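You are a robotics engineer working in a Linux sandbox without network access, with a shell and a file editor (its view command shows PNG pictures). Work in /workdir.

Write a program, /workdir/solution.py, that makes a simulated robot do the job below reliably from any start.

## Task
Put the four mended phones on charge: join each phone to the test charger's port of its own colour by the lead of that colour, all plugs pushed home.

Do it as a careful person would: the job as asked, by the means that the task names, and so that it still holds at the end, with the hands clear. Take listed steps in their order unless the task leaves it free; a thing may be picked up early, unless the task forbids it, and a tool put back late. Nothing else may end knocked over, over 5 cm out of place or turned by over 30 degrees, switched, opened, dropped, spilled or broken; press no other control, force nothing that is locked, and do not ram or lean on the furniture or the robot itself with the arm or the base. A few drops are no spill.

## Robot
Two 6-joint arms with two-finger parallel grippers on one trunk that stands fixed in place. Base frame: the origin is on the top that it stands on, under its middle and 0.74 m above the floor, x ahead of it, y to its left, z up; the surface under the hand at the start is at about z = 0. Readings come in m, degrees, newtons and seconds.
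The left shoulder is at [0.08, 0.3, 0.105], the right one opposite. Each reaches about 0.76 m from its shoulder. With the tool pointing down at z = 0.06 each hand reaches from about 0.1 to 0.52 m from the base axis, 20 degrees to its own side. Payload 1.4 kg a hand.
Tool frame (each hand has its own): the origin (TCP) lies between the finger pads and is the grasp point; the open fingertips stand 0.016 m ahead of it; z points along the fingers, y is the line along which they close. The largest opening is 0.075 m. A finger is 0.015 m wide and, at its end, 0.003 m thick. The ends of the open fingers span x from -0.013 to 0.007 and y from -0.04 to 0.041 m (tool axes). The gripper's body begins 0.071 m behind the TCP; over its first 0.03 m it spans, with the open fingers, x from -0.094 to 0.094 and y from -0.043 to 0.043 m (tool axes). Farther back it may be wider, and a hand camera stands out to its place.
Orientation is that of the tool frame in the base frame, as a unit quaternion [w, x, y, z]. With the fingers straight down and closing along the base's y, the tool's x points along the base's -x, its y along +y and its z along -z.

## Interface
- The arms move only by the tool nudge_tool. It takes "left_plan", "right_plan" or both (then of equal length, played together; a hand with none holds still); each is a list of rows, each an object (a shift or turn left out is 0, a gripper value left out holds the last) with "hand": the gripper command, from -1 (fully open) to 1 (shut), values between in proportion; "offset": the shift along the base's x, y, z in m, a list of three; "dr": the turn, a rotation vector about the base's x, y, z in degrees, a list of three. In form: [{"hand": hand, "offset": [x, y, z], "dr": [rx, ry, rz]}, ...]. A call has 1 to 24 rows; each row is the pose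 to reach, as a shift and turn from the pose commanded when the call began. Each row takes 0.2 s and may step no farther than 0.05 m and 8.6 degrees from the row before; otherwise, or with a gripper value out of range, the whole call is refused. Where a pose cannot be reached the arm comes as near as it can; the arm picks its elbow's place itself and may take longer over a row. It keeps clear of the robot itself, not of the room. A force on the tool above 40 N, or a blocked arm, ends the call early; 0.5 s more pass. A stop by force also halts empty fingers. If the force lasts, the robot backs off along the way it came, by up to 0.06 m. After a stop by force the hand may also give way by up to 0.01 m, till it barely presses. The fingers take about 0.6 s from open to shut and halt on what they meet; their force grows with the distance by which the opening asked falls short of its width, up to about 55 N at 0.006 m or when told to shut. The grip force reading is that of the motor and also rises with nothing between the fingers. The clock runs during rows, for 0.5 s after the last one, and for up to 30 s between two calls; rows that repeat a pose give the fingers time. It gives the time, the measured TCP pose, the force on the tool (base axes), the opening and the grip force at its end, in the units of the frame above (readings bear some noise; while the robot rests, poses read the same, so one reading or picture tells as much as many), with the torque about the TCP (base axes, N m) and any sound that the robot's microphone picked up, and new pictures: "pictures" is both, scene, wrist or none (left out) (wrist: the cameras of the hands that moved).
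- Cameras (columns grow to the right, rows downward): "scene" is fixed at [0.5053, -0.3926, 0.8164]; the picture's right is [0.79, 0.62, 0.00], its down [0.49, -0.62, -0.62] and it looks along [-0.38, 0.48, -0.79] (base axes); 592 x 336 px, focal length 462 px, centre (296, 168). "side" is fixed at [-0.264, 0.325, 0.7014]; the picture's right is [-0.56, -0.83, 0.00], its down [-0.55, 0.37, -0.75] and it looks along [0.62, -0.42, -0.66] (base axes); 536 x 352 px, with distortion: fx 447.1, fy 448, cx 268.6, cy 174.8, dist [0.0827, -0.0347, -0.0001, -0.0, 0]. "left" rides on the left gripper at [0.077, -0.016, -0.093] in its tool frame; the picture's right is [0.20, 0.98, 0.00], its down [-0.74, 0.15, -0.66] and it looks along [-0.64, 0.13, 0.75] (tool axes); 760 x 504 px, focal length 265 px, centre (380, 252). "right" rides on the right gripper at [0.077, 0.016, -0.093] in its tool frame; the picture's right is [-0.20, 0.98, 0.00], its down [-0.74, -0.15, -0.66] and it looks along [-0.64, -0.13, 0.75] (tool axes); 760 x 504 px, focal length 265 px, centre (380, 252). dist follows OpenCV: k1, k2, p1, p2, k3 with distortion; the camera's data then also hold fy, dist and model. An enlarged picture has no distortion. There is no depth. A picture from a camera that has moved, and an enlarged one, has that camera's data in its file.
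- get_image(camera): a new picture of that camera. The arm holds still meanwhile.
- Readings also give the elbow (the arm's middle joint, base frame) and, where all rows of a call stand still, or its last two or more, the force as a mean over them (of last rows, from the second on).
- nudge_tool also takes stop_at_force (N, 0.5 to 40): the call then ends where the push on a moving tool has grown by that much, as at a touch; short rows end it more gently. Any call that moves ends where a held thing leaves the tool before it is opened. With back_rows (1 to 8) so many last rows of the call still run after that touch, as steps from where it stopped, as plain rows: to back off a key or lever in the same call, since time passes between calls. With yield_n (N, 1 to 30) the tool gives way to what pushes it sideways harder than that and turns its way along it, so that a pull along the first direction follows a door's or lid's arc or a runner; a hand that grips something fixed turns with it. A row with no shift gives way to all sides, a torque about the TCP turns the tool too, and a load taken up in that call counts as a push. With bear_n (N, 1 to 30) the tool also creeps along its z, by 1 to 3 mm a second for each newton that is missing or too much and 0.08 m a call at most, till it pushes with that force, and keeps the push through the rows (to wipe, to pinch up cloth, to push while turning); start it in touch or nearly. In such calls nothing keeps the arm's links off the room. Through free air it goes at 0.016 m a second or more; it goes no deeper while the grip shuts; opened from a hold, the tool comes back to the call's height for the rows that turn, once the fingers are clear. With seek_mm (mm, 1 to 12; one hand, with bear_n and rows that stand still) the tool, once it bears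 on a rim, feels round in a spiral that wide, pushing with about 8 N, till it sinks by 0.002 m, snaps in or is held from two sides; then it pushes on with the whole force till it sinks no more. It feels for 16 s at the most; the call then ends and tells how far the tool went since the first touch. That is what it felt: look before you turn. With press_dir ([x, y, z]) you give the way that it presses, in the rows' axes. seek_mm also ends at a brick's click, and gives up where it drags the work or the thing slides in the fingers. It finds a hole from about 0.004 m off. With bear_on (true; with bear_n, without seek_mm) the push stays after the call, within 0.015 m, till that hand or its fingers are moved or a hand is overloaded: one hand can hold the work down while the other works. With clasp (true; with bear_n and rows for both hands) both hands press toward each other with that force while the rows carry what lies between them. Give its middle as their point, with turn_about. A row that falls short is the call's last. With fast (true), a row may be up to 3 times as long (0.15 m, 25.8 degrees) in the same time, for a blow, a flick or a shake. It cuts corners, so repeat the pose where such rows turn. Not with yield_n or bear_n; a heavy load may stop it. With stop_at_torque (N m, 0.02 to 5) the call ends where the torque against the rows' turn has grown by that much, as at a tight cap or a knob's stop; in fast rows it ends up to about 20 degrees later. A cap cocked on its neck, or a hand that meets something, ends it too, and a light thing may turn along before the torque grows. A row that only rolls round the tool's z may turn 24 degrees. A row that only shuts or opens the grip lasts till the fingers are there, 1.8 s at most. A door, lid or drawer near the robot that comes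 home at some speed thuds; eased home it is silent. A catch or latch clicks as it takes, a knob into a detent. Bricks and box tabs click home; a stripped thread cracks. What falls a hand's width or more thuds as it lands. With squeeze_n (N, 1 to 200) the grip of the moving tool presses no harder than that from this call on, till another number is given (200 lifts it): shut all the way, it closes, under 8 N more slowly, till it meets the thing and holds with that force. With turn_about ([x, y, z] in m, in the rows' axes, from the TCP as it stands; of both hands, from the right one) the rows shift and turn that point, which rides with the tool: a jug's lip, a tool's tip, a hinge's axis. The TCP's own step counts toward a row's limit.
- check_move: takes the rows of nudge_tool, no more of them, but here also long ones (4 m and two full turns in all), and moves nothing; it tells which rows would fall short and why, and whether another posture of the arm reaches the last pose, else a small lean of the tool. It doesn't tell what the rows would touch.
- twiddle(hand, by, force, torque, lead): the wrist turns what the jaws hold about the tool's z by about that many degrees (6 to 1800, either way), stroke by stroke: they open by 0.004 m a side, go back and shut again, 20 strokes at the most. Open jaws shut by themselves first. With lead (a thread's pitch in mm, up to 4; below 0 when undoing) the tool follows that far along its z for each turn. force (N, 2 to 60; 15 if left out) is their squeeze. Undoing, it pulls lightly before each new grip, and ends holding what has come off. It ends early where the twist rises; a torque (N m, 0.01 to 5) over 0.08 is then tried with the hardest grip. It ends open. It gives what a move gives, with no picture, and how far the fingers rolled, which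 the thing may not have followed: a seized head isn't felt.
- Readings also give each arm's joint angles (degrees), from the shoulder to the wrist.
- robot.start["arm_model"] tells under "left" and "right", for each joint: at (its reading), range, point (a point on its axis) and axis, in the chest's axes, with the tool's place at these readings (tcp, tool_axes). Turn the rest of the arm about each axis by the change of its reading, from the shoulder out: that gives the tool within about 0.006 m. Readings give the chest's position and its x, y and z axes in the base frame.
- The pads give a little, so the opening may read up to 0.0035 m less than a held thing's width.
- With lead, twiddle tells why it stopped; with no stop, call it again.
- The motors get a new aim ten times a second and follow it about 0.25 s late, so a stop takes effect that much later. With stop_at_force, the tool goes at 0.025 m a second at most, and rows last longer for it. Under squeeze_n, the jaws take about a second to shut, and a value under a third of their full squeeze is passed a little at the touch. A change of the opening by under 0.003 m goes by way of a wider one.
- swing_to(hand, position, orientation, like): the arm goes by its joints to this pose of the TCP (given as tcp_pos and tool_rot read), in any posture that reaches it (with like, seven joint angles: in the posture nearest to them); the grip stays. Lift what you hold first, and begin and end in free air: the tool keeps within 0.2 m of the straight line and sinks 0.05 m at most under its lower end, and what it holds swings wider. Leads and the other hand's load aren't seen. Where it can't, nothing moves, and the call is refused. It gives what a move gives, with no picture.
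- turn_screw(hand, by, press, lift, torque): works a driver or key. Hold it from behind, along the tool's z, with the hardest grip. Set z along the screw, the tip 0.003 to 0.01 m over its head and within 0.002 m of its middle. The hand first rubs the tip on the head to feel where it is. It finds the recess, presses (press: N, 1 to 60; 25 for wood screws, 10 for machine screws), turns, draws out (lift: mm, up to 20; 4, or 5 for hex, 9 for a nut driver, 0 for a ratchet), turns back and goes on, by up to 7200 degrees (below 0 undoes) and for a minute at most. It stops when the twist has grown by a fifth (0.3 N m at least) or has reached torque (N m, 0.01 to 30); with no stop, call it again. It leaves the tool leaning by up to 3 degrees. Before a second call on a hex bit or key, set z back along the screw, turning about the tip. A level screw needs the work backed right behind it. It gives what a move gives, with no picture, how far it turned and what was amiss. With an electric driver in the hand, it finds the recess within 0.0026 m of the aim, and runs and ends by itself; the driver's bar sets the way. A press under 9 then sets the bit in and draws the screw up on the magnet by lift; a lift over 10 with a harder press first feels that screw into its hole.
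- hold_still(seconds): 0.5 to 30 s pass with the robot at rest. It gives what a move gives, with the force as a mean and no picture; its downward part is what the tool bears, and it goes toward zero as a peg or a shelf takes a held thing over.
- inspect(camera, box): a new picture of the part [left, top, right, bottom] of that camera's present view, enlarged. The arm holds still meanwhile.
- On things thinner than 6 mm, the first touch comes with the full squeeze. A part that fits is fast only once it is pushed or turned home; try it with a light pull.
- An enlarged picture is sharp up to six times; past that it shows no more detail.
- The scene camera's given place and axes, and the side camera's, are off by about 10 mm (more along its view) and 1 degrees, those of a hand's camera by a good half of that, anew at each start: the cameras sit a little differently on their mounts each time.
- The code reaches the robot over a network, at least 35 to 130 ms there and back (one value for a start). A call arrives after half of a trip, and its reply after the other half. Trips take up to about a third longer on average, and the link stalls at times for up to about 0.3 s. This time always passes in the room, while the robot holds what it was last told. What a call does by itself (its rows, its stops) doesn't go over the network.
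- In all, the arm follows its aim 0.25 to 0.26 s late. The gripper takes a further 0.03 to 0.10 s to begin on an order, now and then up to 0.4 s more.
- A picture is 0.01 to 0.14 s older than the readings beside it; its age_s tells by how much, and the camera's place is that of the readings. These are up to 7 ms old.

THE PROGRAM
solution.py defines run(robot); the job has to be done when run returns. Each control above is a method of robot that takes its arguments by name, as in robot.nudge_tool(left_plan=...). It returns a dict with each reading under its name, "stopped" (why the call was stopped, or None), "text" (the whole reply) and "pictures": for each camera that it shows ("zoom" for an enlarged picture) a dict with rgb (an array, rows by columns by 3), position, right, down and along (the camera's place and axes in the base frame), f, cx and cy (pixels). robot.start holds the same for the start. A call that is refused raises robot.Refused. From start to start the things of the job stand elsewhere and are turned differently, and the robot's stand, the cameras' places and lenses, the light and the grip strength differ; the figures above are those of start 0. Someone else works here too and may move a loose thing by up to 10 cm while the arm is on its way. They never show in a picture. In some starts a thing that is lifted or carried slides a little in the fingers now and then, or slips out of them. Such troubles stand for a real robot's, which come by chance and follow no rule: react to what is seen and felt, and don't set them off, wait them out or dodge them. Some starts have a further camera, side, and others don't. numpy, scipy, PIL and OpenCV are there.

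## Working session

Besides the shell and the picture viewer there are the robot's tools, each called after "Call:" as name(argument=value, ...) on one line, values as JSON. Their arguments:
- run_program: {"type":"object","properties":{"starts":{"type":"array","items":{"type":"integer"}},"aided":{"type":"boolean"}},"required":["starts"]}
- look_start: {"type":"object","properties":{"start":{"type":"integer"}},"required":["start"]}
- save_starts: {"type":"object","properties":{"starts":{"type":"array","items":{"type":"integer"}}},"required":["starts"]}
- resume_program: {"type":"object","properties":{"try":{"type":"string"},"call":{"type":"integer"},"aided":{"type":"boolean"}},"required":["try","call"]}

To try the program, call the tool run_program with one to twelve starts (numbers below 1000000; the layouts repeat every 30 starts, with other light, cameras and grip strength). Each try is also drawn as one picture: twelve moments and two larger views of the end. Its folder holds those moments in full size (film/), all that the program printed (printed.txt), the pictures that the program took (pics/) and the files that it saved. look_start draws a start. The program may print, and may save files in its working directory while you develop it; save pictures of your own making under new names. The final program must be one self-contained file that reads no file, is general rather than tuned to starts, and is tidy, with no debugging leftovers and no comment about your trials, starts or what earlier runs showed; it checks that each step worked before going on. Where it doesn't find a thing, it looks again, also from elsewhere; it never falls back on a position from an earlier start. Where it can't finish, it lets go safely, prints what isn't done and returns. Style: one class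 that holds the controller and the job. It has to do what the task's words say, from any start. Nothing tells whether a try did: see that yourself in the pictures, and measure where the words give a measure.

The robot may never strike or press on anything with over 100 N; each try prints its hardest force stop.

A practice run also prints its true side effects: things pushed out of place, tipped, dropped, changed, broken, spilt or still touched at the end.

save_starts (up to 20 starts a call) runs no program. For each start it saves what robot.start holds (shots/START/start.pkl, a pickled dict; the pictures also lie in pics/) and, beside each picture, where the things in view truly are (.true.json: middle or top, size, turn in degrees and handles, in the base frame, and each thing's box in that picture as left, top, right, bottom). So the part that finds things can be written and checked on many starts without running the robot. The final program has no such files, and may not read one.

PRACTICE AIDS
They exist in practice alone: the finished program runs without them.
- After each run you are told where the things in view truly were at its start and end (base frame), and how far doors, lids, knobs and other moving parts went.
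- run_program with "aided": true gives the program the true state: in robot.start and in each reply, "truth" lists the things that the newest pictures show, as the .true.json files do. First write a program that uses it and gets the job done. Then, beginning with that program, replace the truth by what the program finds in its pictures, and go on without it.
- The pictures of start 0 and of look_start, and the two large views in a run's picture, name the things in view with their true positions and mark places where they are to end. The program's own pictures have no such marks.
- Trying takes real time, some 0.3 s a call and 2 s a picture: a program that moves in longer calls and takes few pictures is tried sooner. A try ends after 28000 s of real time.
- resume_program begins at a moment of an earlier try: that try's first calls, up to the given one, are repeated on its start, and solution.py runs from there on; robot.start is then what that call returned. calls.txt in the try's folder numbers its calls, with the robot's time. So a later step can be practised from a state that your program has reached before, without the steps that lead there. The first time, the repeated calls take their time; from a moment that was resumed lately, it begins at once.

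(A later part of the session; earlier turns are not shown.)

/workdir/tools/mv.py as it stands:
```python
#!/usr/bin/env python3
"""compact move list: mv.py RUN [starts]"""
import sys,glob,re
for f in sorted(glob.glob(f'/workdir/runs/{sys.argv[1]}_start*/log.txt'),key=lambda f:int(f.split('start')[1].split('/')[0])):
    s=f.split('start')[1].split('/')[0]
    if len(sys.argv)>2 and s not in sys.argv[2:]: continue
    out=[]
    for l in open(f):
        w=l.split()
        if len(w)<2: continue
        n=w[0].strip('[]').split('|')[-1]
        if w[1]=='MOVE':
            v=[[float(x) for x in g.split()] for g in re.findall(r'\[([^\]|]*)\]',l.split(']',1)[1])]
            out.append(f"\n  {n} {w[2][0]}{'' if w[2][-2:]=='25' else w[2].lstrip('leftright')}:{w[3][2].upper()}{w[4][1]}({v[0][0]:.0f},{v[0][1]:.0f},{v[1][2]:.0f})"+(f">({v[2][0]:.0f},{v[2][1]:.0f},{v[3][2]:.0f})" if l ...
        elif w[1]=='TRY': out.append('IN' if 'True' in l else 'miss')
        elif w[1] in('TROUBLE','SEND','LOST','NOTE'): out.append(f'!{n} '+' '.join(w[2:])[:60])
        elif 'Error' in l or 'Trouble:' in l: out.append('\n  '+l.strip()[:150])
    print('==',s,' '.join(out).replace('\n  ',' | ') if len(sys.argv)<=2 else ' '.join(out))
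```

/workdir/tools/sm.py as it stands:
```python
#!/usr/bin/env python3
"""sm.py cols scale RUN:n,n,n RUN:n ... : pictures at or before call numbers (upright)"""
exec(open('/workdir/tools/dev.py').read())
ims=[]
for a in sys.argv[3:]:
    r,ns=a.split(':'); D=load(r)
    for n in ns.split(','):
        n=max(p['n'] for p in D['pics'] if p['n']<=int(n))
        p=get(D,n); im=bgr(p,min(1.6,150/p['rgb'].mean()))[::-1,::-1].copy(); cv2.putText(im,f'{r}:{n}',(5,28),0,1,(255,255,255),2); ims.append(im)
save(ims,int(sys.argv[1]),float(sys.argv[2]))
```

Call:
run_program(starts=[109,107,90,102,103,104,115,100,91,101,92,117])

```text
start 109: the program ran to its end; ended at 629 s after 310 calls; force stops 0; side effects: none; picture: runs/032_start109/film.png
truly, at the start (base frame, m): green lead middle [0.212, -0.027, 0.002]; wide green plug middle [0.282, 0.036, 0.004], turned -71.0 degrees; narrow green plug middle [0.306, -0.032, 0.004], turned -71.0 degrees; red lead middle [0.195, 0.29, 0.002]; wide red plug middle [0.252, 0.214, 0.004], turned -120.0 degrees; narrow red plug middle [0.288, 0.276, 0.004], turned -120.0 degrees; blue lead middle [0.19, -0.123, 0.002]; wide blue plug middle [0.273, -0.077, 0.004], turned -83.0 degrees; narrow blue plug middle [0.281, -0.148, 0.004], turned -83.0 degrees; yellow lead middle [0.26, 0.114, 0.002]; wide yellow plug middle [0.354, 0.11, 0.004], turned -70.0 degrees; narrow yellow plug middle [0.329, 0.178, 0.004], turned -70.0 degrees; green phone middle [0.459, 0.275, 0.031], turned -90.0 degrees; large camera middle [0.365, -0.309, 0.016], turned -86.0 degrees; logic board middle [0.365, -0.365, 0.015], turned -86.0 degrees; red phone middle [0.459, 0.187, 0.031], turned -90.0 degrees
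truly, at the end (base frame, m): green lead middle [0.309, 0.187, 0.026]; wide green plug middle [0.373, 0.078, 0.031], turned -90.0 degrees; narrow green plug middle [0.373, 0.275, 0.031], turned -90.0 degrees; red lead middle [0.289, 0.153, 0.016]; wide red plug middle [0.373, 0.114, 0.031], turned -90.0 degrees; narrow red plug middle [0.373, 0.187, 0.031], turned -90.0 degrees; blue lead middle [0.288, -0.027, 0.017]; wide blue plug middle [0.373, 0.006, 0.031], turned -90.0 degrees; narrow blue plug middle [0.373, -0.067, 0.03], turned -90.0 degrees; yellow lead middle [0.313, -0.058, 0.023]; wide yellow plug middle [0.373, 0.042, 0.031], turned -90.0 degrees; narrow yellow plug middle [0.373, -0.155, 0.031], turned -90.0 degrees; large camera middle [0.365, -0.309, 0.016], turned -86.0 degrees; logic board middle [0.365, -0.365, 0.015], turned -86.0 degrees; small camera middle [0.289, -0.309, 0.016], turned -90.0 degrees; green phone middle [0.459, 0.275, 0.031], turned -90.0 degrees
done 8

start 107: the program ran to its end; ended at 672 s after 328 calls; force stops 0; side effects: none; picture: runs/032_start107/film.png
truly, at the start (base frame, m): green lead middle [0.226, 0.071, 0.002]; wide green plug middle [0.32, 0.063, 0.004], turned -117.0 degrees; narrow green plug middle [0.287, -0.001, 0.004], turned -117.0 degrees; red lead middle [0.202, 0.29, 0.004]; wide red plug middle [0.293, 0.267, 0.005], turned -80.0 degrees; narrow red plug middle [0.282, 0.339, 0.004], turned -82.0 degrees; blue lead middle [0.248, -0.123, 0.002]; wide blue plug middle [0.316, -0.057, 0.004], turned -68.0 degrees; narrow blue plug middle [0.342, -0.124, 0.004], turned -68.0 degrees; yellow lead middle [0.228, 0.238, 0.002]; wide yellow plug middle [0.279,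 0.158, 0.004], turned -125.0 degrees; narrow yellow plug middle [0.32, 0.217, 0.004], turned -125.0 degrees; green phone middle [0.459, 0.325, 0.031], turned -90.0 degrees; logic board middle [0.365, -0.315, 0.015], turned -86.0 degrees; large camera middle [0.365, -0.259, 0.016], turned -86.0 degrees; red phone middle [0.459, 0.237, 0.031], turned -90.0 degrees
truly, at the end (base frame, m): green lead middle [0.309, 0.231, 0.023]; wide green plug middle [0.373, 0.128, 0.031], turned -90.0 degrees; narrow green plug middle [0.373, 0.325, 0.031], turned -90.0 degrees; red lead middle [0.288, 0.202, 0.019]; wide red plug middle [0.373, 0.164, 0.031], turned -90.0 degrees; narrow red plug middle [0.373, 0.237, 0.031], turned -90.0 degrees; blue lead middle [0.287, 0.022, 0.019]; wide blue plug middle [0.373, 0.056, 0.031], turned -90.0 degrees; narrow blue plug middle [0.373, -0.017, 0.031], turned -90.0 degrees; yellow lead middle [0.311, -0.008, 0.023]; wide yellow plug middle [0.373, 0.092, 0.031], turned -90.0 degrees; narrow yellow plug middle [0.373, -0.104, 0.031], turned -90.0 degrees; logic board middle [0.365, -0.315, 0.015], turned -86.0 degrees; large camera middle [0.365, -0.259, 0.016], turned -86.0 degrees; green phone middle [0.459, 0.325, 0.031], turned -90.0 degrees; earpiece middle [0.365, -0.371, 0.015], turned -89.0 degrees
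done 8

start 90: the program ran to its end; ended at 715 s after 355 calls; force stops 0; side effects: none; picture: runs/032_start90/film.png
truly, at the start (base frame, m): green lead middle [0.271, -0.092, 0.002]; wide green plug middle [0.36, -0.061, 0.004], turned -93.0 degrees; narrow green plug middle [0.356, -0.133, 0.004], turned -93.0 degrees; red lead middle [0.219, 0.275, 0.002]; wide red plug middle [0.277, 0.201, 0.004], turned -119.0 degrees; narrow red plug middle [0.312, 0.264, 0.004], turned -119.0 degrees; blue lead middle [0.177, -0.024, 0.003]; wide blue plug middle [0.271, -0.019, 0.004], turned -110.0 degrees; narrow blue plug middle [0.248, -0.085, 0.004], turned -109.0 degrees; yellow lead middle [0.194, 0.145, 0.002]; wide yellow plug middle [0.252, 0.071, 0.004], turned -120.0 degrees; narrow yellow plug middle [0.287, 0.134, 0.004], turned -120.0 degrees; green phone middle [0.459, 0.275, 0.031], turned -90.0 degrees; large camera middle [0.365, -0.309, 0.016], turned -86.0 degrees; logic board middle [0.365, -0.365, 0.015], turned -86.0 degrees; red phone middle [0.459, 0.187, 0.031], turned -90.0 degrees
truly, at the end (base frame, m): green lead middle [0.311, 0.186, 0.02]; wide green plug middle [0.373, 0.078, 0.031], turned -90.0 degrees; narrow green plug middle [0.373, 0.275, 0.031], turned -90.0 degrees; red lead middle [0.288, 0.152, 0.019]; wide red plug middle [0.373, 0.114, 0.031], turned -90.0 degrees; narrow red plug middle [0.373, 0.187, 0.031], turned -90.0 degrees; blue lead middle [0.288, -0.029, 0.017]; wide blue plug middle [0.373, 0.006, 0.031], turned -90.0 degrees; narrow blue plug middle [0.373, -0.067, 0.031], turned -90.0 degrees; yellow lead middle [0.311, -0.059, 0.023]; wide yellow plug middle [0.373,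 0.042, 0.031], turned -90.0 degrees; narrow yellow plug middle [0.373, -0.155, 0.031], turned -90.0 degrees; large camera middle [0.365, -0.309, 0.016], turned -86.0 degrees; logic board middle [0.365, -0.365, 0.015], turned -86.0 degrees; small camera middle [0.289, -0.309, 0.016], turned -90.0 degrees; green phone middle [0.459, 0.275, 0.031], turned -90.0 degrees
done 8

start 102: the program ran to its end; ended at 1150 s after 530 calls; force stops 0; side effects: none; picture: runs/032_start102/film.png
truly, at the start (base frame, m): green lead middle [0.197, -0.03, 0.002]; wide green plug middle [0.262, 0.037, 0.004], turned -67.0 degrees; narrow green plug middle [0.291, -0.029, 0.004], turned -67.0 degrees; red lead middle [0.201, 0.282, 0.002]; wide red plug middle [0.274, 0.222, 0.004], turned -106.0 degrees; narrow red plug middle [0.294, 0.291, 0.004], turned -106.0 degrees; blue lead middle [0.192, -0.164, 0.002]; wide blue plug middle [0.272, -0.113, 0.004], turned -80.0 degrees; narrow blue plug middle [0.284, -0.184, 0.004], turned -80.0 degrees; yellow lead middle [0.256, 0.095, 0.002]; wide yellow plug middle [0.332, 0.032, 0.004], turned -101.0 degrees; narrow yellow plug middle [0.345, 0.103, 0.004], turned -101.0 degrees; green phone middle [0.459, 0.275, 0.031], turned -90.0 degrees; large camera middle [0.365, -0.309, 0.016], turned -86.0 degrees; logic board middle [0.365, -0.365, 0.015], turned -86.0 degrees; red phone middle [0.459, 0.187, 0.031], turned -90.0 degrees
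truly, at the end (base frame, m): green lead middle [0.31, 0.187, 0.025]; wide green plug middle [0.373, 0.078, 0.031], turned -90.0 degrees; narrow green plug middle [0.373, 0.275, 0.031], turned -90.0 degrees; red lead middle [0.289, 0.153, 0.016]; wide red plug middle [0.373, 0.114, 0.031], turned -90.0 degrees; narrow red plug middle [0.373, 0.187, 0.031], turned -90.0 degrees; blue lead middle [0.255, -0.031, 0.012]; wide blue plug middle [0.373, 0.006, 0.031], turned -90.0 degrees; narrow blue plug middle [0.247, -0.156, 0.004], turned -171.0 degrees; yellow lead middle [0.313, -0.056, 0.023]; wide yellow plug middle [0.373, 0.042, 0.031], turned -90.0 degrees; narrow yellow plug middle [0.373, -0.155, 0.031], turned -90.0 degrees; large camera middle [0.365, -0.309, 0.016], turned -86.0 degrees; green phone middle [0.459, 0.275, 0.031], turned -90.0 degrees; logic board middle [0.365, -0.365, 0.015], turned -86.0 degrees; small camera middle [0.289, -0.309, 0.016], turned -90.0 degrees
done 7

start 103: the program ran to its end; ended at 704 s after 332 calls; force stops 0; side effects: none; picture: runs/032_start103/film.png
truly, at the start (base frame, m): green lead middle [0.258, -0.023, 0.002]; wide green plug middle [0.351, -0.012, 0.004], turned -106.0 degrees; narrow green plug middle [0.331, -0.081, 0.004], turned -106.0 degrees; red lead middle [0.152, 0.155, 0.002]; wide red plug middle [0.246, 0.16, 0.004], turned -64.0 degrees; narrow red plug middle [0.214, 0.224, 0.004], turned -64.0 degrees; blue lead middle [0.182, -0.185, 0.002]; wide blue plug middle [0.257, -0.127, 0.004], turned -75.0 degrees; narrow blue plug middle [0.276, -0.197, 0.004], turned -75.0 degrees; yellow lead middle [0.271, 0.123, 0.002]; wide yellow plug middle [0.359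, 0.101, 0.004], turned -86.0 degrees; narrow yellow plug middle [0.355, 0.173, 0.004], turned -86.0 degrees; green phone middle [0.459, 0.225, 0.031], turned -90.0 degrees; large camera middle [0.365, -0.359, 0.016], turned -86.0 degrees; yellow phone middle [0.459, -0.205, 0.031], turned -90.0 degrees; small camera middle [0.289, -0.359, 0.016], turned -90.0 degrees
truly, at the end (base frame, m): green lead middle [0.31, 0.138, 0.024]; wide green plug middle [0.373, 0.028, 0.031], turned -90.0 degrees; narrow green plug middle [0.373, 0.225, 0.031], turned -90.0 degrees; red lead middle [0.289, 0.1, 0.016]; wide red plug middle [0.373, 0.064, 0.031], turned -90.0 degrees; narrow red plug middle [0.373, 0.137, 0.031], turned -90.0 degrees; blue lead middle [0.288, -0.076, 0.017]; wide blue plug middle [0.373, -0.044, 0.031], turned -90.0 degrees; narrow blue plug middle [0.373, -0.117, 0.031], turned -90.0 degrees; yellow lead middle [0.31, -0.111, 0.024]; wide yellow plug middle [0.373, -0.008, 0.031], turned -90.0 degrees; narrow yellow plug middle [0.373, -0.205, 0.031], turned -90.0 degrees; large camera middle [0.365, -0.359, 0.016], turned -86.0 degrees; small camera middle [0.289, -0.359, 0.016], turned -90.0 degrees; yellow phone middle [0.459, -0.205, 0.031], turned -90.0 degrees; logic board middle [0.365, -0.415, 0.015], turned -86.0 degrees
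done 8

start 104: the program ran to its end; ended at 625 s after 307 calls; force stops 0; side effects: none; picture: runs/032_start104/film.png
truly, at the start (base frame, m): green lead middle [0.201, 0.03, 0.002]; wide green plug middle [0.292, 0.054, 0.004], turned -98.0 degrees; narrow green plug middle [0.282, -0.017, 0.004], turned -98.0 degrees; red lead middle [0.182, 0.21, 0.002]; wide red plug middle [0.271, 0.215, 0.004], turned -64.0 degrees; narrow red plug middle [0.255, 0.265, 0.004], turned -72.0 degrees; blue lead middle [0.162, -0.15, 0.002]; wide blue plug middle [0.239, -0.095, 0.004], turned -77.0 degrees; narrow blue plug middle [0.255, -0.165, 0.004], turned -77.0 degrees; yellow lead middle [0.231, 0.125, 0.002]; wide yellow plug middle [0.318, 0.089, 0.004], turned -90.0 degrees; narrow yellow plug middle [0.318, 0.161, 0.004], turned -90.0 degrees; green phone middle [0.459, 0.275, 0.031], turned -90.0 degrees; large camera middle [0.365, -0.309, 0.016], turned -86.0 degrees; logic board middle [0.365, -0.365, 0.015], turned -86.0 degrees; red phone middle [0.459, 0.187, 0.031], turned -90.0 degrees
truly, at the end (base frame, m): green lead middle [0.308, 0.18, 0.026]; wide green plug middle [0.373, 0.078, 0.031], turned -90.0 degrees; narrow green plug middle [0.373, 0.275, 0.031], turned -90.0 degrees; red lead middle [0.289, 0.152, 0.016]; wide red plug middle [0.373, 0.114, 0.031], turned -90.0 degrees; narrow red plug middle [0.373, 0.187, 0.031], turned -90.0 degrees; blue lead middle [0.287, -0.028, 0.019]; wide blue plug middle [0.373, 0.006, 0.031], turned -90.0 degrees; narrow blue plug middle [0.373, -0.067, 0.031], turned -90.0 degrees; yellow lead middle [0.312, -0.058, 0.023]; wide yellow plug middle [0.373, 0.042, 0.031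], turned -90.0 degrees; narrow yellow plug middle [0.373, -0.155, 0.031], turned -90.0 degrees; large camera middle [0.365, -0.309, 0.016], turned -86.0 degrees; logic board middle [0.365, -0.365, 0.015], turned -86.0 degrees; green phone middle [0.46, 0.275, 0.031], turned -90.0 degrees; small camera middle [0.289, -0.309, 0.016], turned -90.0 degrees
done 8

start 115: the program ran to its end; ended at 617 s after 308 calls; force stops 0; side effects: none; picture: runs/032_start115/film.png
truly, at the start (base frame, m): green lead middle [0.197, -0.014, 0.002]; wide green plug middle [0.291, -0.019, 0.004], turned -116.0 degrees; narrow green plug middle [0.259, -0.084, 0.004], turned -116.0 degrees; red lead middle [0.199, 0.188, 0.002]; wide red plug middle [0.285, 0.148, 0.004], turned -92.0 degrees; narrow red plug middle [0.287, 0.22, 0.004], turned -92.0 degrees; blue lead middle [0.202, -0.224, 0.002]; wide blue plug middle [0.259, -0.149, 0.004], turned -60.0 degrees; narrow blue plug middle [0.295, -0.212, 0.004], turned -60.0 degrees; yellow lead middle [0.261, 0.084, 0.002]; wide yellow plug middle [0.35, 0.053, 0.004], turned -86.0 degrees; narrow yellow plug middle [0.345, 0.125, 0.004], turned -86.0 degrees; green phone middle [0.459, 0.225, 0.031], turned -90.0 degrees; large camera middle [0.365, -0.359, 0.016], turned -86.0 degrees; yellow phone middle [0.459, -0.205, 0.031], turned -90.0 degrees; small camera middle [0.289, -0.359, 0.016], turned -90.0 degrees
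truly, at the end (base frame, m): green lead middle [0.309, 0.129, 0.024]; wide green plug middle [0.373, 0.028, 0.031], turned -90.0 degrees; narrow green plug middle [0.373, 0.225, 0.031], turned -90.0 degrees; red lead middle [0.288, 0.095, 0.017]; wide red plug middle [0.373, 0.064, 0.031], turned -90.0 degrees; narrow red plug middle [0.373, 0.137, 0.031], turned -90.0 degrees; blue lead middle [0.288, -0.084, 0.016]; wide blue plug middle [0.373, -0.044, 0.031], turned -90.0 degrees; narrow blue plug middle [0.373, -0.117, 0.031], turned -90.0 degrees; yellow lead middle [0.307, -0.111, 0.026]; wide yellow plug middle [0.373, -0.008, 0.031], turned -90.0 degrees; narrow yellow plug middle [0.373, -0.205, 0.031], turned -90.0 degrees; large camera middle [0.365, -0.359, 0.016], turned -86.0 degrees; small camera middle [0.289, -0.359, 0.016], turned -90.0 degrees; green phone middle [0.459, 0.225, 0.031], turned -90.0 degrees; logic board middle [0.365, -0.415, 0.015], turned -86.0 degrees
done 8

start 100: the program ran to its end; ended at 828 s after 392 calls; force stops 0; side effects: none; picture: runs/032_start100/film.png
truly, at the start (base frame, m): green lead middle [0.257, -0.038, 0.004]; wide green plug middle [0.342, -0.051, 0.004], turned -124.0 degrees; narrow green plug middle [0.324, -0.108, 0.004], turned -116.0 degrees; red lead middle [0.23, 0.187, 0.002]; wide red plug middle [0.324, 0.182, 0.004], turned -70.0 degrees; narrow red plug middle [0.299, 0.249, 0.004], turned -70.0 degrees; blue lead middle [0.285, -0.163, 0.002]; wide blue plug middle [0.379, -0.159, 0.004], turned -110.0 degrees; narrow blue plug middle [0.355, -0.226, 0.004], turned -110.0 degrees; yellow lead middle [0.301, 0.03, 0.004]; wide yellow plug middle [0.386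, 0.0, 0.005], turned -87.0 degrees; narrow yellow plug middle [0.389, 0.07, 0.004], turned -86.0 degrees; large camera middle [0.415, -0.359, 0.016], turned -86.0 degrees; small camera middle [0.339, -0.359, 0.016], turned -90.0 degrees; green phone middle [0.509, 0.225, 0.031], turned -90.0 degrees; logic board middle [0.415, -0.415, 0.015], turned -86.0 degrees
truly, at the end (base frame, m): green lead middle [0.373, 0.141, 0.022]; wide green plug middle [0.423, 0.028, 0.031], turned -90.0 degrees; narrow green plug middle [0.423, 0.225, 0.031], turned -90.0 degrees; red lead middle [0.338, 0.101, 0.016]; wide red plug middle [0.423, 0.064, 0.031], turned -90.0 degrees; narrow red plug middle [0.423, 0.137, 0.031], turned -90.0 degrees; blue lead middle [0.339, -0.072, 0.017]; wide blue plug middle [0.423, -0.044, 0.031], turned -90.0 degrees; narrow blue plug middle [0.423, -0.117, 0.031], turned -90.0 degrees; yellow lead middle [0.361, -0.107, 0.023]; wide yellow plug middle [0.423, -0.008, 0.031], turned -90.0 degrees; narrow yellow plug middle [0.423, -0.205, 0.031], turned -90.0 degrees; large camera middle [0.415, -0.359, 0.016], turned -86.0 degrees; small camera middle [0.339, -0.359, 0.016], turned -90.0 degrees; logic board middle [0.415, -0.415, 0.015], turned -86.0 degrees; selfie camera middle [0.349, -0.415, 0.015], turned -85.0 degrees
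done 8

start 91: the program ran to its end; ended at 729 s after 346 calls; force stops 0; side effects: none; picture: runs/032_start91/film.png
truly, at the start (base frame, m): green lead middle [0.302, 0.003, 0.002]; wide green plug middle [0.393, -0.022, 0.004], turned -127.0 degrees; narrow green plug middle [0.348, -0.079, 0.004], turned -128.0 degrees; red lead middle [0.282, 0.2, 0.002]; wide red plug middle [0.375, 0.219, 0.004], turned -55.0 degrees; narrow red plug middle [0.333, 0.278, 0.004], turned -55.0 degrees; blue lead middle [0.313, -0.277, 0.002]; wide blue plug middle [0.374, -0.204, 0.004], turned -62.0 degrees; narrow blue plug middle [0.407, -0.268, 0.004], turned -62.0 degrees; yellow lead middle [0.279, 0.104, 0.002]; wide yellow plug middle [0.344, 0.038, 0.004], turned -115.0 degrees; narrow yellow plug middle [0.372, 0.099, 0.004], turned -114.0 degrees; large camera middle [0.415, -0.359, 0.016], turned -86.0 degrees; small camera middle [0.339, -0.359, 0.016], turned -90.0 degrees; green phone middle [0.509, 0.225, 0.031], turned -90.0 degrees; logic board middle [0.415, -0.415, 0.015], turned -86.0 degrees
truly, at the end (base frame, m): green lead middle [0.36, 0.138, 0.024]; wide green plug middle [0.423, 0.028, 0.031], turned -90.0 degrees; narrow green plug middle [0.423, 0.225, 0.031], turned -90.0 degrees; red lead middle [0.339, 0.103, 0.016]; wide red plug middle [0.423, 0.064, 0.031], turned -90.0 degrees; narrow red plug middle [0.423, 0.137, 0.031], turned -90.0 degrees; blue lead middle [0.339, -0.072, 0.017]; wide blue plug middle [0.423, -0.044, 0.031], turned -90.0 degrees; narrow blue plug middle [0.423, -0.117, 0.031], turned -90.0 degrees; yellow lead middle [0.361, -0.108, 0.023]; wide yellow plug middle [0.423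, -0.008, 0.031], turned -90.0 degrees; narrow yellow plug middle [0.423, -0.205, 0.031], turned -90.0 degrees; small camera middle [0.339, -0.359, 0.016], turned -90.0 degrees; large camera middle [0.415, -0.359, 0.016], turned -86.0 degrees; selfie camera middle [0.349, -0.415, 0.015], turned -85.0 degrees; camera bezel middle [0.257, -0.359, 0.015], turned -90.0 degrees
done 8

start 101: the program ran to its end; ended at 678 s after 325 calls; force stops 0; side effects: none; picture: runs/032_start101/film.png
truly, at the start (base frame, m): green lead middle [0.286, -0.079, 0.002]; wide green plug middle [0.348, -0.008, 0.004], turned -64.0 degrees; narrow green plug middle [0.38, -0.073, 0.004], turned -64.0 degrees; red lead middle [0.282, 0.207, 0.002]; wide red plug middle [0.376, 0.215, 0.004], turned -62.0 degrees; narrow red plug middle [0.343, 0.278, 0.004], turned -62.0 degrees; blue lead middle [0.307, -0.265, 0.002]; wide blue plug middle [0.374, -0.198, 0.004], turned -67.0 degrees; narrow blue plug middle [0.401, -0.264, 0.004], turned -67.0 degrees; yellow lead middle [0.263, 0.076, 0.002]; wide yellow plug middle [0.356, 0.056, 0.004], turned -80.0 degrees; narrow yellow plug middle [0.343, 0.127, 0.004], turned -80.0 degrees; large camera middle [0.415, -0.359, 0.016], turned -86.0 degrees; small camera middle [0.339, -0.359, 0.016], turned -90.0 degrees; green phone middle [0.509, 0.225, 0.031], turned -90.0 degrees; logic board middle [0.415, -0.415, 0.015], turned -86.0 degrees
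truly, at the end (base frame, m): green lead middle [0.359, 0.128, 0.024]; wide green plug middle [0.423, 0.028, 0.031], turned -90.0 degrees; narrow green plug middle [0.423, 0.225, 0.031], turned -90.0 degrees; red lead middle [0.339, 0.091, 0.017]; wide red plug middle [0.423, 0.064, 0.031], turned -90.0 degrees; narrow red plug middle [0.423, 0.137, 0.031], turned -90.0 degrees; blue lead middle [0.338, -0.084, 0.016]; wide blue plug middle [0.423, -0.044, 0.031], turned -90.0 degrees; narrow blue plug middle [0.423, -0.117, 0.031], turned -90.0 degrees; yellow lead middle [0.357, -0.111, 0.026]; wide yellow plug middle [0.423, -0.008, 0.031], turned -90.0 degrees; narrow yellow plug middle [0.423, -0.205, 0.031], turned -90.0 degrees; large camera middle [0.415, -0.359, 0.016], turned -86.0 degrees; small camera middle [0.339, -0.359, 0.016], turned -90.0 degrees; selfie camera middle [0.349, -0.415, 0.015], turned -85.0 degrees; logic board middle [0.415, -0.415, 0.015], turned -86.0 degrees
done 8

start 92: the program ran to its end; ended at 762 s after 371 calls; force stops 0; side effects: none; picture: runs/032_start92/film.png
truly, at the start (base frame, m): green lead middle [0.324, -0.101, 0.007]; wide green plug middle [0.394, -0.041, 0.004], turned -71.0 degrees; narrow green plug middle [0.417, -0.109, 0.004], turned -71.0 degrees; red lead middle [0.286, 0.2, 0.004]; wide red plug middle [0.377, 0.184, 0.005], turned -77.0 degrees; narrow red plug middle [0.363, 0.256, 0.004], turned -76.0 degrees; blue lead middle [0.231, -0.11, 0.002]; wide blue plug middle [0.311, -0.06, 0.004], turned -81.0 degrees; narrow blue plug middle [0.323, -0.131, 0.004], turned -81.0 degrees; yellow lead middle [0.265, 0.12, 0.004]; wide yellow plug middle [0.322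, 0.041, 0.004], turned -124.0 degrees; narrow yellow plug middle [0.355, 0.106, 0.004], turned -120.0 degrees; large camera middle [0.415, -0.359, 0.016], turned -86.0 degrees; small camera middle [0.339, -0.359, 0.016], turned -90.0 degrees; green phone middle [0.509, 0.225, 0.031], turned -90.0 degrees; logic board middle [0.415, -0.415, 0.015], turned -86.0 degrees
truly, at the end (base frame, m): green lead middle [0.364, 0.139, 0.019]; wide green plug middle [0.423, 0.028, 0.031], turned -90.0 degrees; narrow green plug middle [0.423, 0.225, 0.031], turned -90.0 degrees; red lead middle [0.338, 0.103, 0.017]; wide red plug middle [0.423, 0.064, 0.031], turned -90.0 degrees; narrow red plug middle [0.423, 0.137, 0.031], turned -90.0 degrees; blue lead middle [0.338, -0.084, 0.016]; wide blue plug middle [0.423, -0.044, 0.031], turned -90.0 degrees; narrow blue plug middle [0.423, -0.117, 0.031], turned -90.0 degrees; yellow lead middle [0.357, -0.11, 0.026]; wide yellow plug middle [0.423, -0.008, 0.031], turned -90.0 degrees; narrow yellow plug middle [0.423, -0.205, 0.031], turned -90.0 degrees; small camera middle [0.339, -0.359, 0.016], turned -90.0 degrees; large camera middle [0.415, -0.359, 0.016], turned -86.0 degrees; selfie camera middle [0.349, -0.415, 0.015], turned -85.0 degrees; camera bezel middle [0.257, -0.359, 0.015], turned -90.0 degrees
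done 8

start 117: the program ran to its end; ended at 681 s after 323 calls; force stops 0; side effects: none; picture: runs/032_start117/film.png
truly, at the start (base frame, m): green lead middle [0.251, -0.093, 0.004]; wide green plug middle [0.328, -0.03, 0.004], turned -68.0 degrees; narrow green plug middle [0.34, -0.108, 0.004], turned -75.0 degrees; red lead middle [0.246, 0.115, 0.004]; wide red plug middle [0.332, 0.078, 0.004], turned -90.0 degrees; narrow red plug middle [0.332, 0.15, 0.004], turned -90.0 degrees; blue lead middle [0.293, -0.147, 0.002]; wide blue plug middle [0.386, -0.168, 0.004], turned -125.0 degrees; narrow blue plug middle [0.343, -0.227, 0.004], turned -124.0 degrees; yellow lead middle [0.265, 0.064, 0.002]; wide yellow plug middle [0.357, 0.043, 0.004], turned -80.0 degrees; narrow yellow plug middle [0.345, 0.114, 0.004], turned -80.0 degrees; large camera middle [0.415, -0.359, 0.016], turned -86.0 degrees; small camera middle [0.339, -0.359, 0.016], turned -90.0 degrees; green phone middle [0.509, 0.225, 0.031], turned -90.0 degrees; logic board middle [0.415, -0.415, 0.015], turned -86.0 degrees
truly, at the end (base frame, m): green lead middle [0.359, 0.128, 0.023]; wide green plug middle [0.423, 0.028, 0.031], turned -90.0 degrees; narrow green plug middle [0.423, 0.225, 0.031], turned -90.0 degrees; red lead middle [0.339, 0.091, 0.017]; wide red plug middle [0.423, 0.064, 0.031], turned -90.0 degrees; narrow red plug middle [0.423, 0.137, 0.031], turned -90.0 degrees; blue lead middle [0.338, -0.084, 0.016]; wide blue plug middle [0.423, -0.044, 0.031], turned -90.0 degrees; narrow blue plug middle [0.423, -0.117, 0.031], turned -90.0 degrees; yellow lead middle [0.357, -0.11, 0.026]; wide yellow plug middle [0.423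, -0.008, 0.031], turned -90.0 degrees; narrow yellow plug middle [0.423, -0.205, 0.031], turned -90.0 degrees; small camera middle [0.339, -0.359, 0.016], turned -90.0 degrees; large camera middle [0.415, -0.359, 0.016], turned -86.0 degrees; selfie camera middle [0.349, -0.415, 0.015], turned -85.0 degrees; logic board middle [0.415, -0.415, 0.015], turned -86.0 degrees
done 8
```

```bash
cd /workdir && python3 tools/mv.py 032 && python3 scratch/q2.py 032
```

```text
== 90  | 44 r0:Bn(259,-81,-18)>(181,-138,2)  | 62 r:Gw(368,-56,0)>(199,-65,2)  | 77 r12:Gn(248,-79,36)>(201,-137,2)  | 95 l:Yw(255,73,-27) IN  | 116 r:Yn(327,149,27) IN  | 147 l:Rw(279,203,-27) IN  | 169 l:Rn(323,252,36) IN  | 193 l0:Bw(216,-38,-0)>(172,204,2) !198 the fingers do not get round the plug  | 203 l0:Bw(218,-38,-0)>(172,204,2) !208 the fingers do not get round the plug  | 213 lT:Bw(218,-38,-0)>(218,22,-0)  | 228 l:Gw(205,-57,-18) IN  | 257 l:Gn(235,-95,-81) miss IN  | 293 l:Bw(220,10,9) IN  | 317 l:Bn(190,-133,-99) IN
== 91  | 53 r:Gw(394,-14,-36)>(244,-4,2)  | 68 r:Gn(271,-67,9)>(246,-76,2)  | 85 r:Bw(384,-193,27)>(249,-166,2)  | 103 l:Yw(346,44,-27) IN  | 124 r:Yn(384,105,27) IN  | 156 l:Rw(372,223,36) IN  | 179 l:Rn(334,236,63) IN  | 203 l:Gw(243,1,9) IN  | 227 l:Gn(272,-85,-81) miss IN  | 261 r12:Bn(278,-232,9)>(251,-238,2)  | 274 r:Bw(247,-160,9) IN  | 298 r12:Bn(288,-207,-81)>(246,-94,2)  | 312 r:Bn(265,-117,-36) IN
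== 92  | 44 l:Rw(373,188,18)>(287,108,18)  | 60 r:Gw(393,-31,18)>(244,-26,2)  | 78 r:Yw(322,44,-27)>(224,-27,2)  | 94 l:Yn(273,108,18)>(222,45,2)  | 110 l12:Rn(312,214,9)>(238,172,2)  | 125 r:Yw(233,-38,-9)>(223,-9,2) !137 the fingers do not get round the plug  | 142 r:Yw(234,-38,0)>(223,-9,2)  | 164 l:Gw(252,-33,9) IN  | 190 l:Gn(264,-146,-90) IN  | 221 r:Bw(314,-56,9) IN  | 242 r:Bn(377,-138,-27) IN  | 269 r:Yw(213,-10,0) IN  | 291 r:Yn(280,69,72) IN  | 315 l:Rw(262,96,9) IN  | 336 l:Rn(284,212,72) IN
== 100  | 45 r12:Bw(359,-157,-18)>(225,-152,-1)  | 62 r:Yw(372,-1,0)>(267,-49,0)  | 77 r12:Gn(296,-104,-27)>(224,-206,-1)  | 92 r12:Gw(287,-54,9)>(205,-133,-1)  | 112 r:Yw(259,-76,-36) IN  | 137 r:Yn(375,72,9) IN  | 169 l:Rw(313,177,18) IN  | 192 l:Rn(303,231,72) IN  | 219 l:Gw(199,-135,-0) IN  | 244 l:Gn(221,-151,-99) miss IN  | 289 r12:Bn(247,-217,9)>(224,-206,-1)  | 302 l:Bw(231,-131,0) miss IN  | 343 r12:Bn(253,-191,-81)>(226,-98,-1)  | 357 r:Bn(243,-111,-45) IN
== 101  | 44 l:Yw(343,51,9)>(229,41,0)  | 59 l:Yn(251,109,-9)>(209,113,0)  | 76 l12:Rw(362,209,27)>(229,167,0)  | 94 l:Gw(337,-13,27) IN  | 116 l:Gn(374,-72,-18) IN  | 147 r:Bw(361,-197,27) IN  | 171 r:Bn(362,-197,-45) IN  | 195 l:Yw(226,33,0) IN  | 218 r:Yn(253,140,81) miss IN  | 252 r:Rw(229,162,-0) IN  | 277 l12:Rn(269,205,81)>(229,113,0)  | 291 l:Rn(247,132,36) IN
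== 102  | 43 r0:Bn(281,-185,9)>(183,-194,0)  | 58 r12:Gn(281,-31,27)>(182,-68,0)  | 78 l:Yw(325,30,-9) IN  | 106 r:Yn(341,101,0) IN  | 132 l12:Rw(263,217,-18)>(301,220,0)  | 151 l:Rw(299,218,0) IN  | 173 l:Rn(295,269,54) IN  | 200 l:Gw(250,36,0) IN  | 225 l:Gn(214,-72,-81) IN  | 249 r:Bw(217,-123,-9) IN  | 270 l:Bn(224,-166,-81) miss miss miss miss !355 the port cannot be seen  | 363 l:Bn(227,-163,-81) !378 the port cannot be seen  | 386 l:Bn(229,-162,-81) !405 the port cannot be seen  | 413 l:Bn(232,-163,-81) !431 the port cannot be seen  | 439 l:Bn(235,-162,-81) miss !474 the port cannot be seen  | 482 l:Bn(237,-161,-81) !497 the port cannot be seen  | 505 l:Bn(239,-160,-81) !521 the port cannot be seen
== 103  | 45 r0:Bn(270,-199,18)>(183,-209,-1)  | 60 l12:Gw(343,-19,-18)>(188,-11,-1)  | 77 l:Gw(191,-4,9)>(190,61,-1)  | 98 l:Yw(360,91,-0) IN  | 121 r:Yn(330,118,27) IN  | 148 l:Rw(244,153,27) IN  | 172 l12:Rn(232,218,81)>(314,220,-1)  | 186 l:Rn(316,220,45) IN  | 212 l:Gw(187,64,-0) IN  | 235 l:Gn(226,-83,-72) IN  | 260 r:Bw(226,-134,-9) IN  | 281 l:Bn(215,-215,-90)>(221,-102,-1)  | 297 r:Bn(242,-128,-36) IN
== 104  | 49 r0:Bn(250,-164,18)>(184,-157,0)  | 64 l12:Gw(281,52,-9)>(184,41,0)  | 80 l12:Gn(221,-13,9)>(184,-13,0)  | 97 l:Yw(312,90,-0) IN  | 120 r:Yn(316,158,27) IN  | 147 l:Rw(261,211,27) IN  | 170 l:Rn(260,261,63) IN  | 194 r:Gw(185,46,-0) IN  | 219 l:Gn(249,-61,-63) IN  | 245 r:Bw(212,-95,-9) IN  | 269 l:Bn(217,-163,-81) IN
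== 107  | 45 r12:Bw(302,-59,18)>(177,-51,-1)  | 64 l:Gw(304,64,-27)>(179,93,-1)  | 79 r12:Gn(218,16,9)>(178,21,-1)  | 98 l12:Rn(273,336,9)>(303,397,-1)  | 115 l:Yw(268,153,-36) IN  | 136 l:Yn(322,208,27) IN  | 160 l:Rn(297,397,0)>(302,307,-1)  | 177 l:Rw(291,258,9) IN  | 200 l:Rn(306,301,36) IN  | 223 l:Gw(181,101,9) IN  | 244 l:Gn(211,11,-72) IN  | 267 l:Bw(173,-45,0) IN  | 290 l:Bn(220,-94,-72) IN
== 109  | 45 r12:Bn(285,-142,9)>(196,-189,2)  | 60 r:Gn(303,-25,18)>(192,-27,2)  | 78 l:Yw(350,117,18) IN  | 102 r:Yn(328,184,36) IN  | 128 l12:Rw(246,219,-27)>(270,210,2)  | 145 l:Rw(269,209,-0) IN  | 166 l:Rn(295,268,54) IN  | 192 l:Gw(233,37,-9) IN  | 215 l:Gn(224,-36,-72) IN  | 239 r:Bw(245,-82,0) miss IN  | 271 l:Bn(236,-159,-81) IN
== 115  | 46 l0:Rn(277,221,0)>(181,227,1)  | 63 l12:Yn(338,127,0)>(182,137,1)  | 81 l:Gw(284,-17,-27) IN  | 105 l:Gn(259,-83,-54) IN  | 133 r:Bw(255,-142,27) IN  | 155 r:Bn(305,-193,-45) IN  | 180 l:Yw(217,127,45) IN  | 201 r:Yn(213,136,81) IN  | 226 r:Rw(228,161,9) miss IN  | 260 l12:Rn(215,209,81)>(218,102,1)  | 274 l:Rn(234,126,45) IN
== 117  | 42 l:Rw(316,85,-0)>(222,122,2)  | 57 l12:Rn(250,163,-18)>(220,227,2)  | 72 l:Yw(338,50,9)>(228,-7,2)  | 90 l:Gw(314,-21,27) IN  | 113 l:Gn(342,-88,-36) IN  | 140 r:Bw(373,-160,-36) IN  | 162 r:Bn(337,-202,-54) IN  | 190 r:Yw(224,-6,-0) IN  | 213 r:Yn(265,108,72) IN  | 237 r:Rw(224,118,-18) miss IN  | 276 l12:Rn(250,211,81)>(224,101,2)  | 290 l:Rn(240,114,45) IN
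97 0.8969072164948454
('l', 'bn') 6 0.67 touch [-0.3 -0.3  0.5] [0.9 0.8 0.3] gate [-5.   0.2  3.6] [0.4 0.4 0.5] 3.0
('l', 'bw') 3 0.67 touch [ 0.4 -0.5  2. ] [0.2 1.1 1.2] gate [-5.2  0.   2.9] [0.7 0.6 1.3] 2.7
('l', 'gn') 12 0.75 touch [-0.7 -0.   0.4] [1.2 0.6 1.7] gate [-5.3 -0.3  4.2] [0.8 0.4 0.4] 2.2
('l', 'gw') 11 1.0 touch [0.3 0.  1.2] [0.7 0.4 0.6] gate [-5.1  0.   3.4] [0.7 0.6 1.3] 2.2
('l', 'rn') 12 1.0 touch [-0.7 -0.1  1.4] [0.7 0.5 0.4] gate [-5.1 -0.5  4.1] [0.5 0.4 0.2] 1.8
('l', 'rw') 9 1.0 touch [0.8 0.  1.3] [0.4 0.5 0.2] gate [-5.  -0.4  3.8] [0.4 0.4 0.5] 2.0
('l', 'yn') 1 1.0 touch [-0.6  0.7  1.7] [0. 0. 0.] gate [-6.   0.4  3.9] [0. 0. 0.] 2.0
('l', 'yw') 9 1.0 touch [ 0.2 -0.1  1.2] [0.6 0.5 0.4] gate [-5.2 -0.4  3.7] [0.6 0.4 0.7] 2.1
('r', 'bn') 7 1.0 touch [0.4 0.3 0.6] [0.6 0.5 0.7] gate [-5.   0.1  4.4] [0.4 0.2 0.4] 2.0
('r', 'bw') 9 0.89 touch [1.3 0.  0.2] [0.8 0.6 0.9] gate [-5.2 -0.3  3.9] [0.7 0.7 0.8] 2.1
('r', 'gw') 1 1.0 touch [-0.6 -0.4  1.2] [0. 0. 0.] gate [-4.7 -0.2  3.5] [0. 0. 0.] 4.0
('r', 'rw') 3 0.33 touch [-1.2 -0.5  0. ] [0.5 1.7 0.7] gate [-5.1  0.5  4.3] [0.  0.1 0.3] 2.7
('r', 'yn') 11 0.91 touch [-1.3 -0.1  1.3] [0.7 0.3 1.3] gate [-5.2 -0.3  4.1] [0.5 0.4 0.5] 2.3
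('r', 'yw') 3 1.0 touch [-0.8  0.1  1.3] [0.9 0.5 0.1] gate [-4.9 -0.3  4.1] [1.  0.6 0.2] 2.3
```

```bash
cd /workdir && awk -F'[|\\]]' '$2>=270 && $2<=380' runs/032_start102/log.txt | grep -v -E "sees|crossings|fork|hover|landed" | cut -c1-190 | head -110
```

```text
[553|270] PLAN ('blue',) [] []
[553|270]   costs []
[553|270] MOVE left25 ('blue', 'narrow') [ 223.99 -165.99    3.5 ] [  0.   0. -81.] -> False
[562|273]   close 0.94 (np.float64(0.86), '[ 222.31 -166.28   10.  ] [ -1.79  -2.04 -82.71]') 0.86
[567|276]   close 0.89 (np.float64(0.91), '[ 224.2  -162.77   10.35] [ -1.45   0.4  -82.2 ]') 0.76 0.91
[567|276]   down [ 2.73 -2.88  0.23] [-2.1  -2.8   0.83] [ 0.4  -1.45  0.64]
[569|277]   shut [0.49, -3.46, 8.06]
[569|277]   width 0.0112
[578|280]   width 0.0112
[578|281]   port 34 (np.float64(1.0), '[-7.4   1.69  5.09] [-0.25  0.81  0.13]')
[581|282]   width 0.0112
[581|283]   port 33 (np.float64(1.0), '[-7.99  1.48  5.91] [-0.23  0.77  0.04]')
[584|284]   width 0.0112
[584|285]   port 31 (np.float64(1.0), '[-9.34 -0.64  6.21] [-0.16  1.05 -0.22]')
[591|288]   held (np.float64(0.26), np.float64(2.0), '[0.67 0.04 1.86] [ 0.01 -1.2   0.  ]')
[591|288]   sight (20, '[ 0.   -0.6   0.75] [0. 0. 0.]')
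[591|288]     nose [-18.56   0.53  -2.15] [ 0.25  0.09 -0.1 ]
[594|290]   sight (21, '[0.   0.52 0.34] [0. 0. 0.]')
[594|290]     nose [-13.7   -0.39  -1.06] [ 0.5   0.17 -0.06]
[598|291]     gate [-5.76  2.64  3.51] [0.31 0.28 0.06]
[601|292]     gate [-5.3   1.59  1.77] [0.01 0.16 0.02]
[605|293]     gate [-5.44  0.82  4.43] [ 0.09 -0.05 -0.03]
[608|294]   touch [0.18 0.82 0.15] [ 0.31  0.42 -0.53]
[612|295]   press 13.0 [22.36  1.21  2.11] [-0.2  -2.61  0.87] []
[613|296]   rest [18.74 -0.64  1.37] [-0.29 -2.15  0.46]
[613|296] TRY left ('blue', 'narrow') (0.4, 1.7) False
[617|297]   width 0.0112
[620|298]   width 0.0112
[620|299]   port 18 (np.float64(1.0), '[-16.39   1.81   5.55] [-0.26  0.73  0.05]')
[622|300]   width 0.0112
[622|301]   port 18 (np.float64(1.0), '[-17.77  -0.33   6.25] [-0.13  1.09  0.05]')
[625|302]   width 0.0112
[625|303]   port 20 (np.float64(1.0), '[-16.23   1.38   5.71] [-0.35  0.65  0.06]')
[630|305]   held (np.float64(0.26), np.float64(0.1), '[-0.73  0.01  0.39] [ 0.02 -1.01  0.  ]')
[630|305]   sight (18, '[-0.    0.26 -0.11] [0. 0. 0.]')
[630|305]     nose [-19.06   0.97  -2.05] [ 0.44  0.41 -0.13]
[632|307]   sight (17, '[-0.    0.06  0.02] [0. 0. 0.]')
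[632|307]     nose [-13.01   0.92   0.15] [0.01 0.05 0.08]
[636|308]     gate [-4.73  0.87  5.84] [-0.39 -0.17  0.17]
[639|309]     gate [-3.42 -1.56  2.81] [-0.12 -0.12  0.08]
[643|310]     gate [-5.54  2.13 -0.05] [0.56 0.31 0.16]
[647|311]     gate [-4.52  0.69  0.79] [ 0.4   0.1  -0.37]
[650|312]   touch [0.38 1.02 0.85] [-0.04  0.34 -0.49]
[653|313]   press 13.0 [30.16  1.27  9.23] [-1.49 -4.24  1.68] []
[654|314]   rest [26.69 -0.57  9.09] [-1.7  -3.84  1.36]
[654|314] TRY left ('blue', 'narrow') (1.3, 1.9) False
[659|315]   width 0.0112
[662|316]   width 0.0112
[662|317]   port 18 (np.float64(1.0), '[-22.68  -0.48   6.16] [-0.14  1.26  0.28]')
[665|318]   width 0.0112
[665|319]   port 18 (np.float64(1.0), '[-21.02   1.31   5.7 ] [-0.4   0.66  0.01]')
[667|320]   width 0.0112
[667|321]   port 18 (np.float64(1.0), '[-21.37   1.37   5.7 ] [-0.41  0.71  0.03]')
[673|323]   held (np.float64(0.18), np.float64(0.0), '[ 0.02 -0.02 -0.03] [-0.   -1.34  0.  ]')
[673|323]   sight (19, '[-0.    0.19 -0.6 ] [0. 0. 0.]')
[673|323]     nose [-19.91   0.45   0.62] [ 0.14 -0.06  0.15]
[676|325]   sight (14, '[ 0.   -0.06  0.45] [0. 0. 0.]')
[676|325]     nose [-11.8   -0.35   0.39] [ 0.05 -0.29  0.12]
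[679|326]     gate [-5.59  1.14  1.48] [0.06 0.18 0.14]
[683|327]     gate [-4.54 -0.29  2.35] [-0.23 -0.03  0.02]
[686|328]   touch [0.41 0.05 0.6 ] [-0.14  0.29 -0.41]
[689|329]   press 13.0 [34.36  1.3   4.65] [-1.06 -4.69  2.2 ] []
[690|330]   rest [31.34 -0.22  4.2 ] [-1.17 -4.28  1.83]
[690|330] TRY left ('blue', 'narrow') (0.3, 0.3) False
[696|331]   width 0.0112
[698|332]   width 0.0112
[698|333]   port 18 (np.float64(1.0), '[-24.12  -0.85   5.99] [-0.12  1.26  0.29]')
[701|334]   width 0.0112
[701|335]   port 18 (np.float64(1.0), '[-22.1    0.87   5.46] [-0.39  0.67  0.11]')
[704|336]   width 0.0112
[704|337]   port 18 (np.float64(1.0), '[-22.33   1.03   5.84] [-0.47  0.72  0.06]')
[710|339]   held (np.float64(0.23), np.float64(1.0), '[-0.69  0.01  1.43] [ 0.01 -9.41 -0.  ]')
[710|339]   sight (17, '[ 0.    0.26 -0.3 ] [0. 0. 0.]')
[710|339]     nose [-16.97  -3.28   3.41] [-0.53 -0.23 -0.13]
[712|341]   sight (20, '[0.   0.05 0.4 ] [0. 0. 0.]')
[712|341]     nose [-13.14   0.54  -3.34] [ 0.47  0.35 -0.35]
[716|342]     gate [-6.22 -0.89  2.41] [0.22 0.05 0.03]
[720|343]     gate [-5.96 -0.46  1.65] [ 0.21  0.17 -0.09]
[724|344]     gate [-4.22 -2.43  5.06] [ 0.04 -0.05 -0.13]
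[727|345]     gate [-3.81 -2.25  2.98] [-0.23 -0.08  0.24]
[730|346]   touch [ 1.1  -1.12  1.6 ] [-0.34  0.43 -0.32]
[733|347]   press 13.0 [36.1   0.39  8.25] [-1.17 -4.98  2.41] []
[735|348]   rest [33.05 -0.67  7.61] [-1.23 -4.55  2.06]
[735|348] TRY left ('blue', 'narrow') (-0.8, 1.7) False
[740|349]   width 0.0112
[743|350]   width 0.0112
[743|351]   port 5 None
[746|352]   width 0.0112
[746|353]   port 5 (np.float64(0.5), '[-0.52 -3.63 -9.82] [-0.22  0.01  0.08]')
[749|354]   width 0.0112
[749|355]   port 6 (np.float64(0.5), '[-0.31  8.41 -9.47] [-0.17 -0.01  0.07]')
[749|355] TROUBLE the port cannot be seen
[749|355]   width 0.0112
[758|357]   width 0.0112
[764|360] MARK m11 360
[772|363] PLAN ('blue',) [] []
[772|363]   costs []
[772|363] MOVE left25 ('blue', 'narrow') [ 227.19 -163.28    3.5 ] [  0.   0. -81.] -> False
[781|366]   close 0.95 (np.float64(0.91), '[ 224.93 -163.95   12.38] [ -0.64  -2.78 -81.28]') 0.91
[786|369]   close 0.89 (np.float64(0.85), '[ 225.01 -163.13   11.87] [ -0.82  -1.17 -81.41]') 0.74 0.85
[786|369]   down [ 2.11 -1.1  -0.02] [-1.5  -1.14  0.82] [-0.1  -1.24  0.11]
[788|370]   shut [0.83, -1.08, 4.9]
[788|370]   width 0.0113
[797|373]   width 0.0113
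[797|374]   port 6 (np.float64(0.5), '[-0.38 -1.41 -9.61] [-0.29 -0.    0.16]')
[800|375]   width 0.0113
[800|376]   port 6 (np.float64(0.5), '[-0.45 -3.61 -9.66] [-0.32  0.03  0.09]')
[803|377]   width 0.0113
[803|378]   port None None
[803|378] TROUBLE the port cannot be seen
```

```bash
cd /workdir && python3 tools/sm.py 3 0.6 032_start102:281,288,290,299,307,317,333,351,374; grep -h "press 13" runs/032_start10[0-4]/log.txt | awk '{print $4,$5,$6,$NF}' | tr '\n' ';' | cut -c1-1500; grep -E "^\S*(29[3-7]) " runs/032_start102/calls.txt | cut -c1-200; head -3 runs/032_start102/calls.txt | cut -c1-200
```

```text
[10.13 -3.7 2.87] snap'];[ 7.81 -2.24 snap'];[12.36 0.99 3.12] snap'];[9.47 0.4 3.4 snap'];[11.26 1.23 3.58] snap'];[9.39 0.83 1.9 [];[13.9 1.76 2.38] snap'];[5.45 0.25 4.6 [];[13.15 1.51 2.31] snap'];[10.04 -3.25 2.52] snap'];[12.18 1.47 2.54] snap'];[ 8.12 -0.35 snap'];[15.01 -1.72 1.18] snap'];[12.67 -1.26 1.61] snap'];[11.85 1.25 2.39] snap'];[ 8.73 -0.77 snap'];[11.52 -2.68 2.47] snap'];[8.37 0.1 3.12] snap'];[11.55 1.63 3.08] snap'];[8.77 0.76 2.96] snap'];[13.03 1.6 2.57] snap'];[9.02 1.02 3.57] snap'];[12.21 1.61 3.16] snap'];[7.93 2.43 3.07] snap'];[13.32 0.23 1.59] snap'];[22.36 1.21 2.11] [];[30.16 1.27 9.23] [];[34.36 1.3 4.65] [];[36.1 0.39 8.25] [];[40.51 2.09 8.94] [];[13. -1.88 1.12] snap'];[ 8.07 -0.19 snap'];[10.94 -2.46 2.41] snap'];[ 9.9 -2.51 snap'];[11.82 -1.78 1.8 snap'];[ 9.03 -1.71 snap'];[13.97 -0.24 2. snap'];[ 9.81 -0.73 snap'];[12.14 0.46 2.02] snap'];[ 6.29 -0.1 snap'];[12.43 0.3 2.38] snap'];[8.47 0.56 3.27] snap'];[11.76 -1.59 1.92] snap'];[ 9.24 -0.41 snap'];[13.36 -1.61 1.61] snap'];[11.14 0.36 1.56] snap'];
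293 604.9 s nudge_tool
294 608.3 s nudge_tool
295 611.5 s nudge_tool
296 612.9 s nudge_tool
297 616.9 s nudge_tool
1 2.8 s nudge_tool
2 2.9 s inspect
3 5.2 s nudge_tool
```

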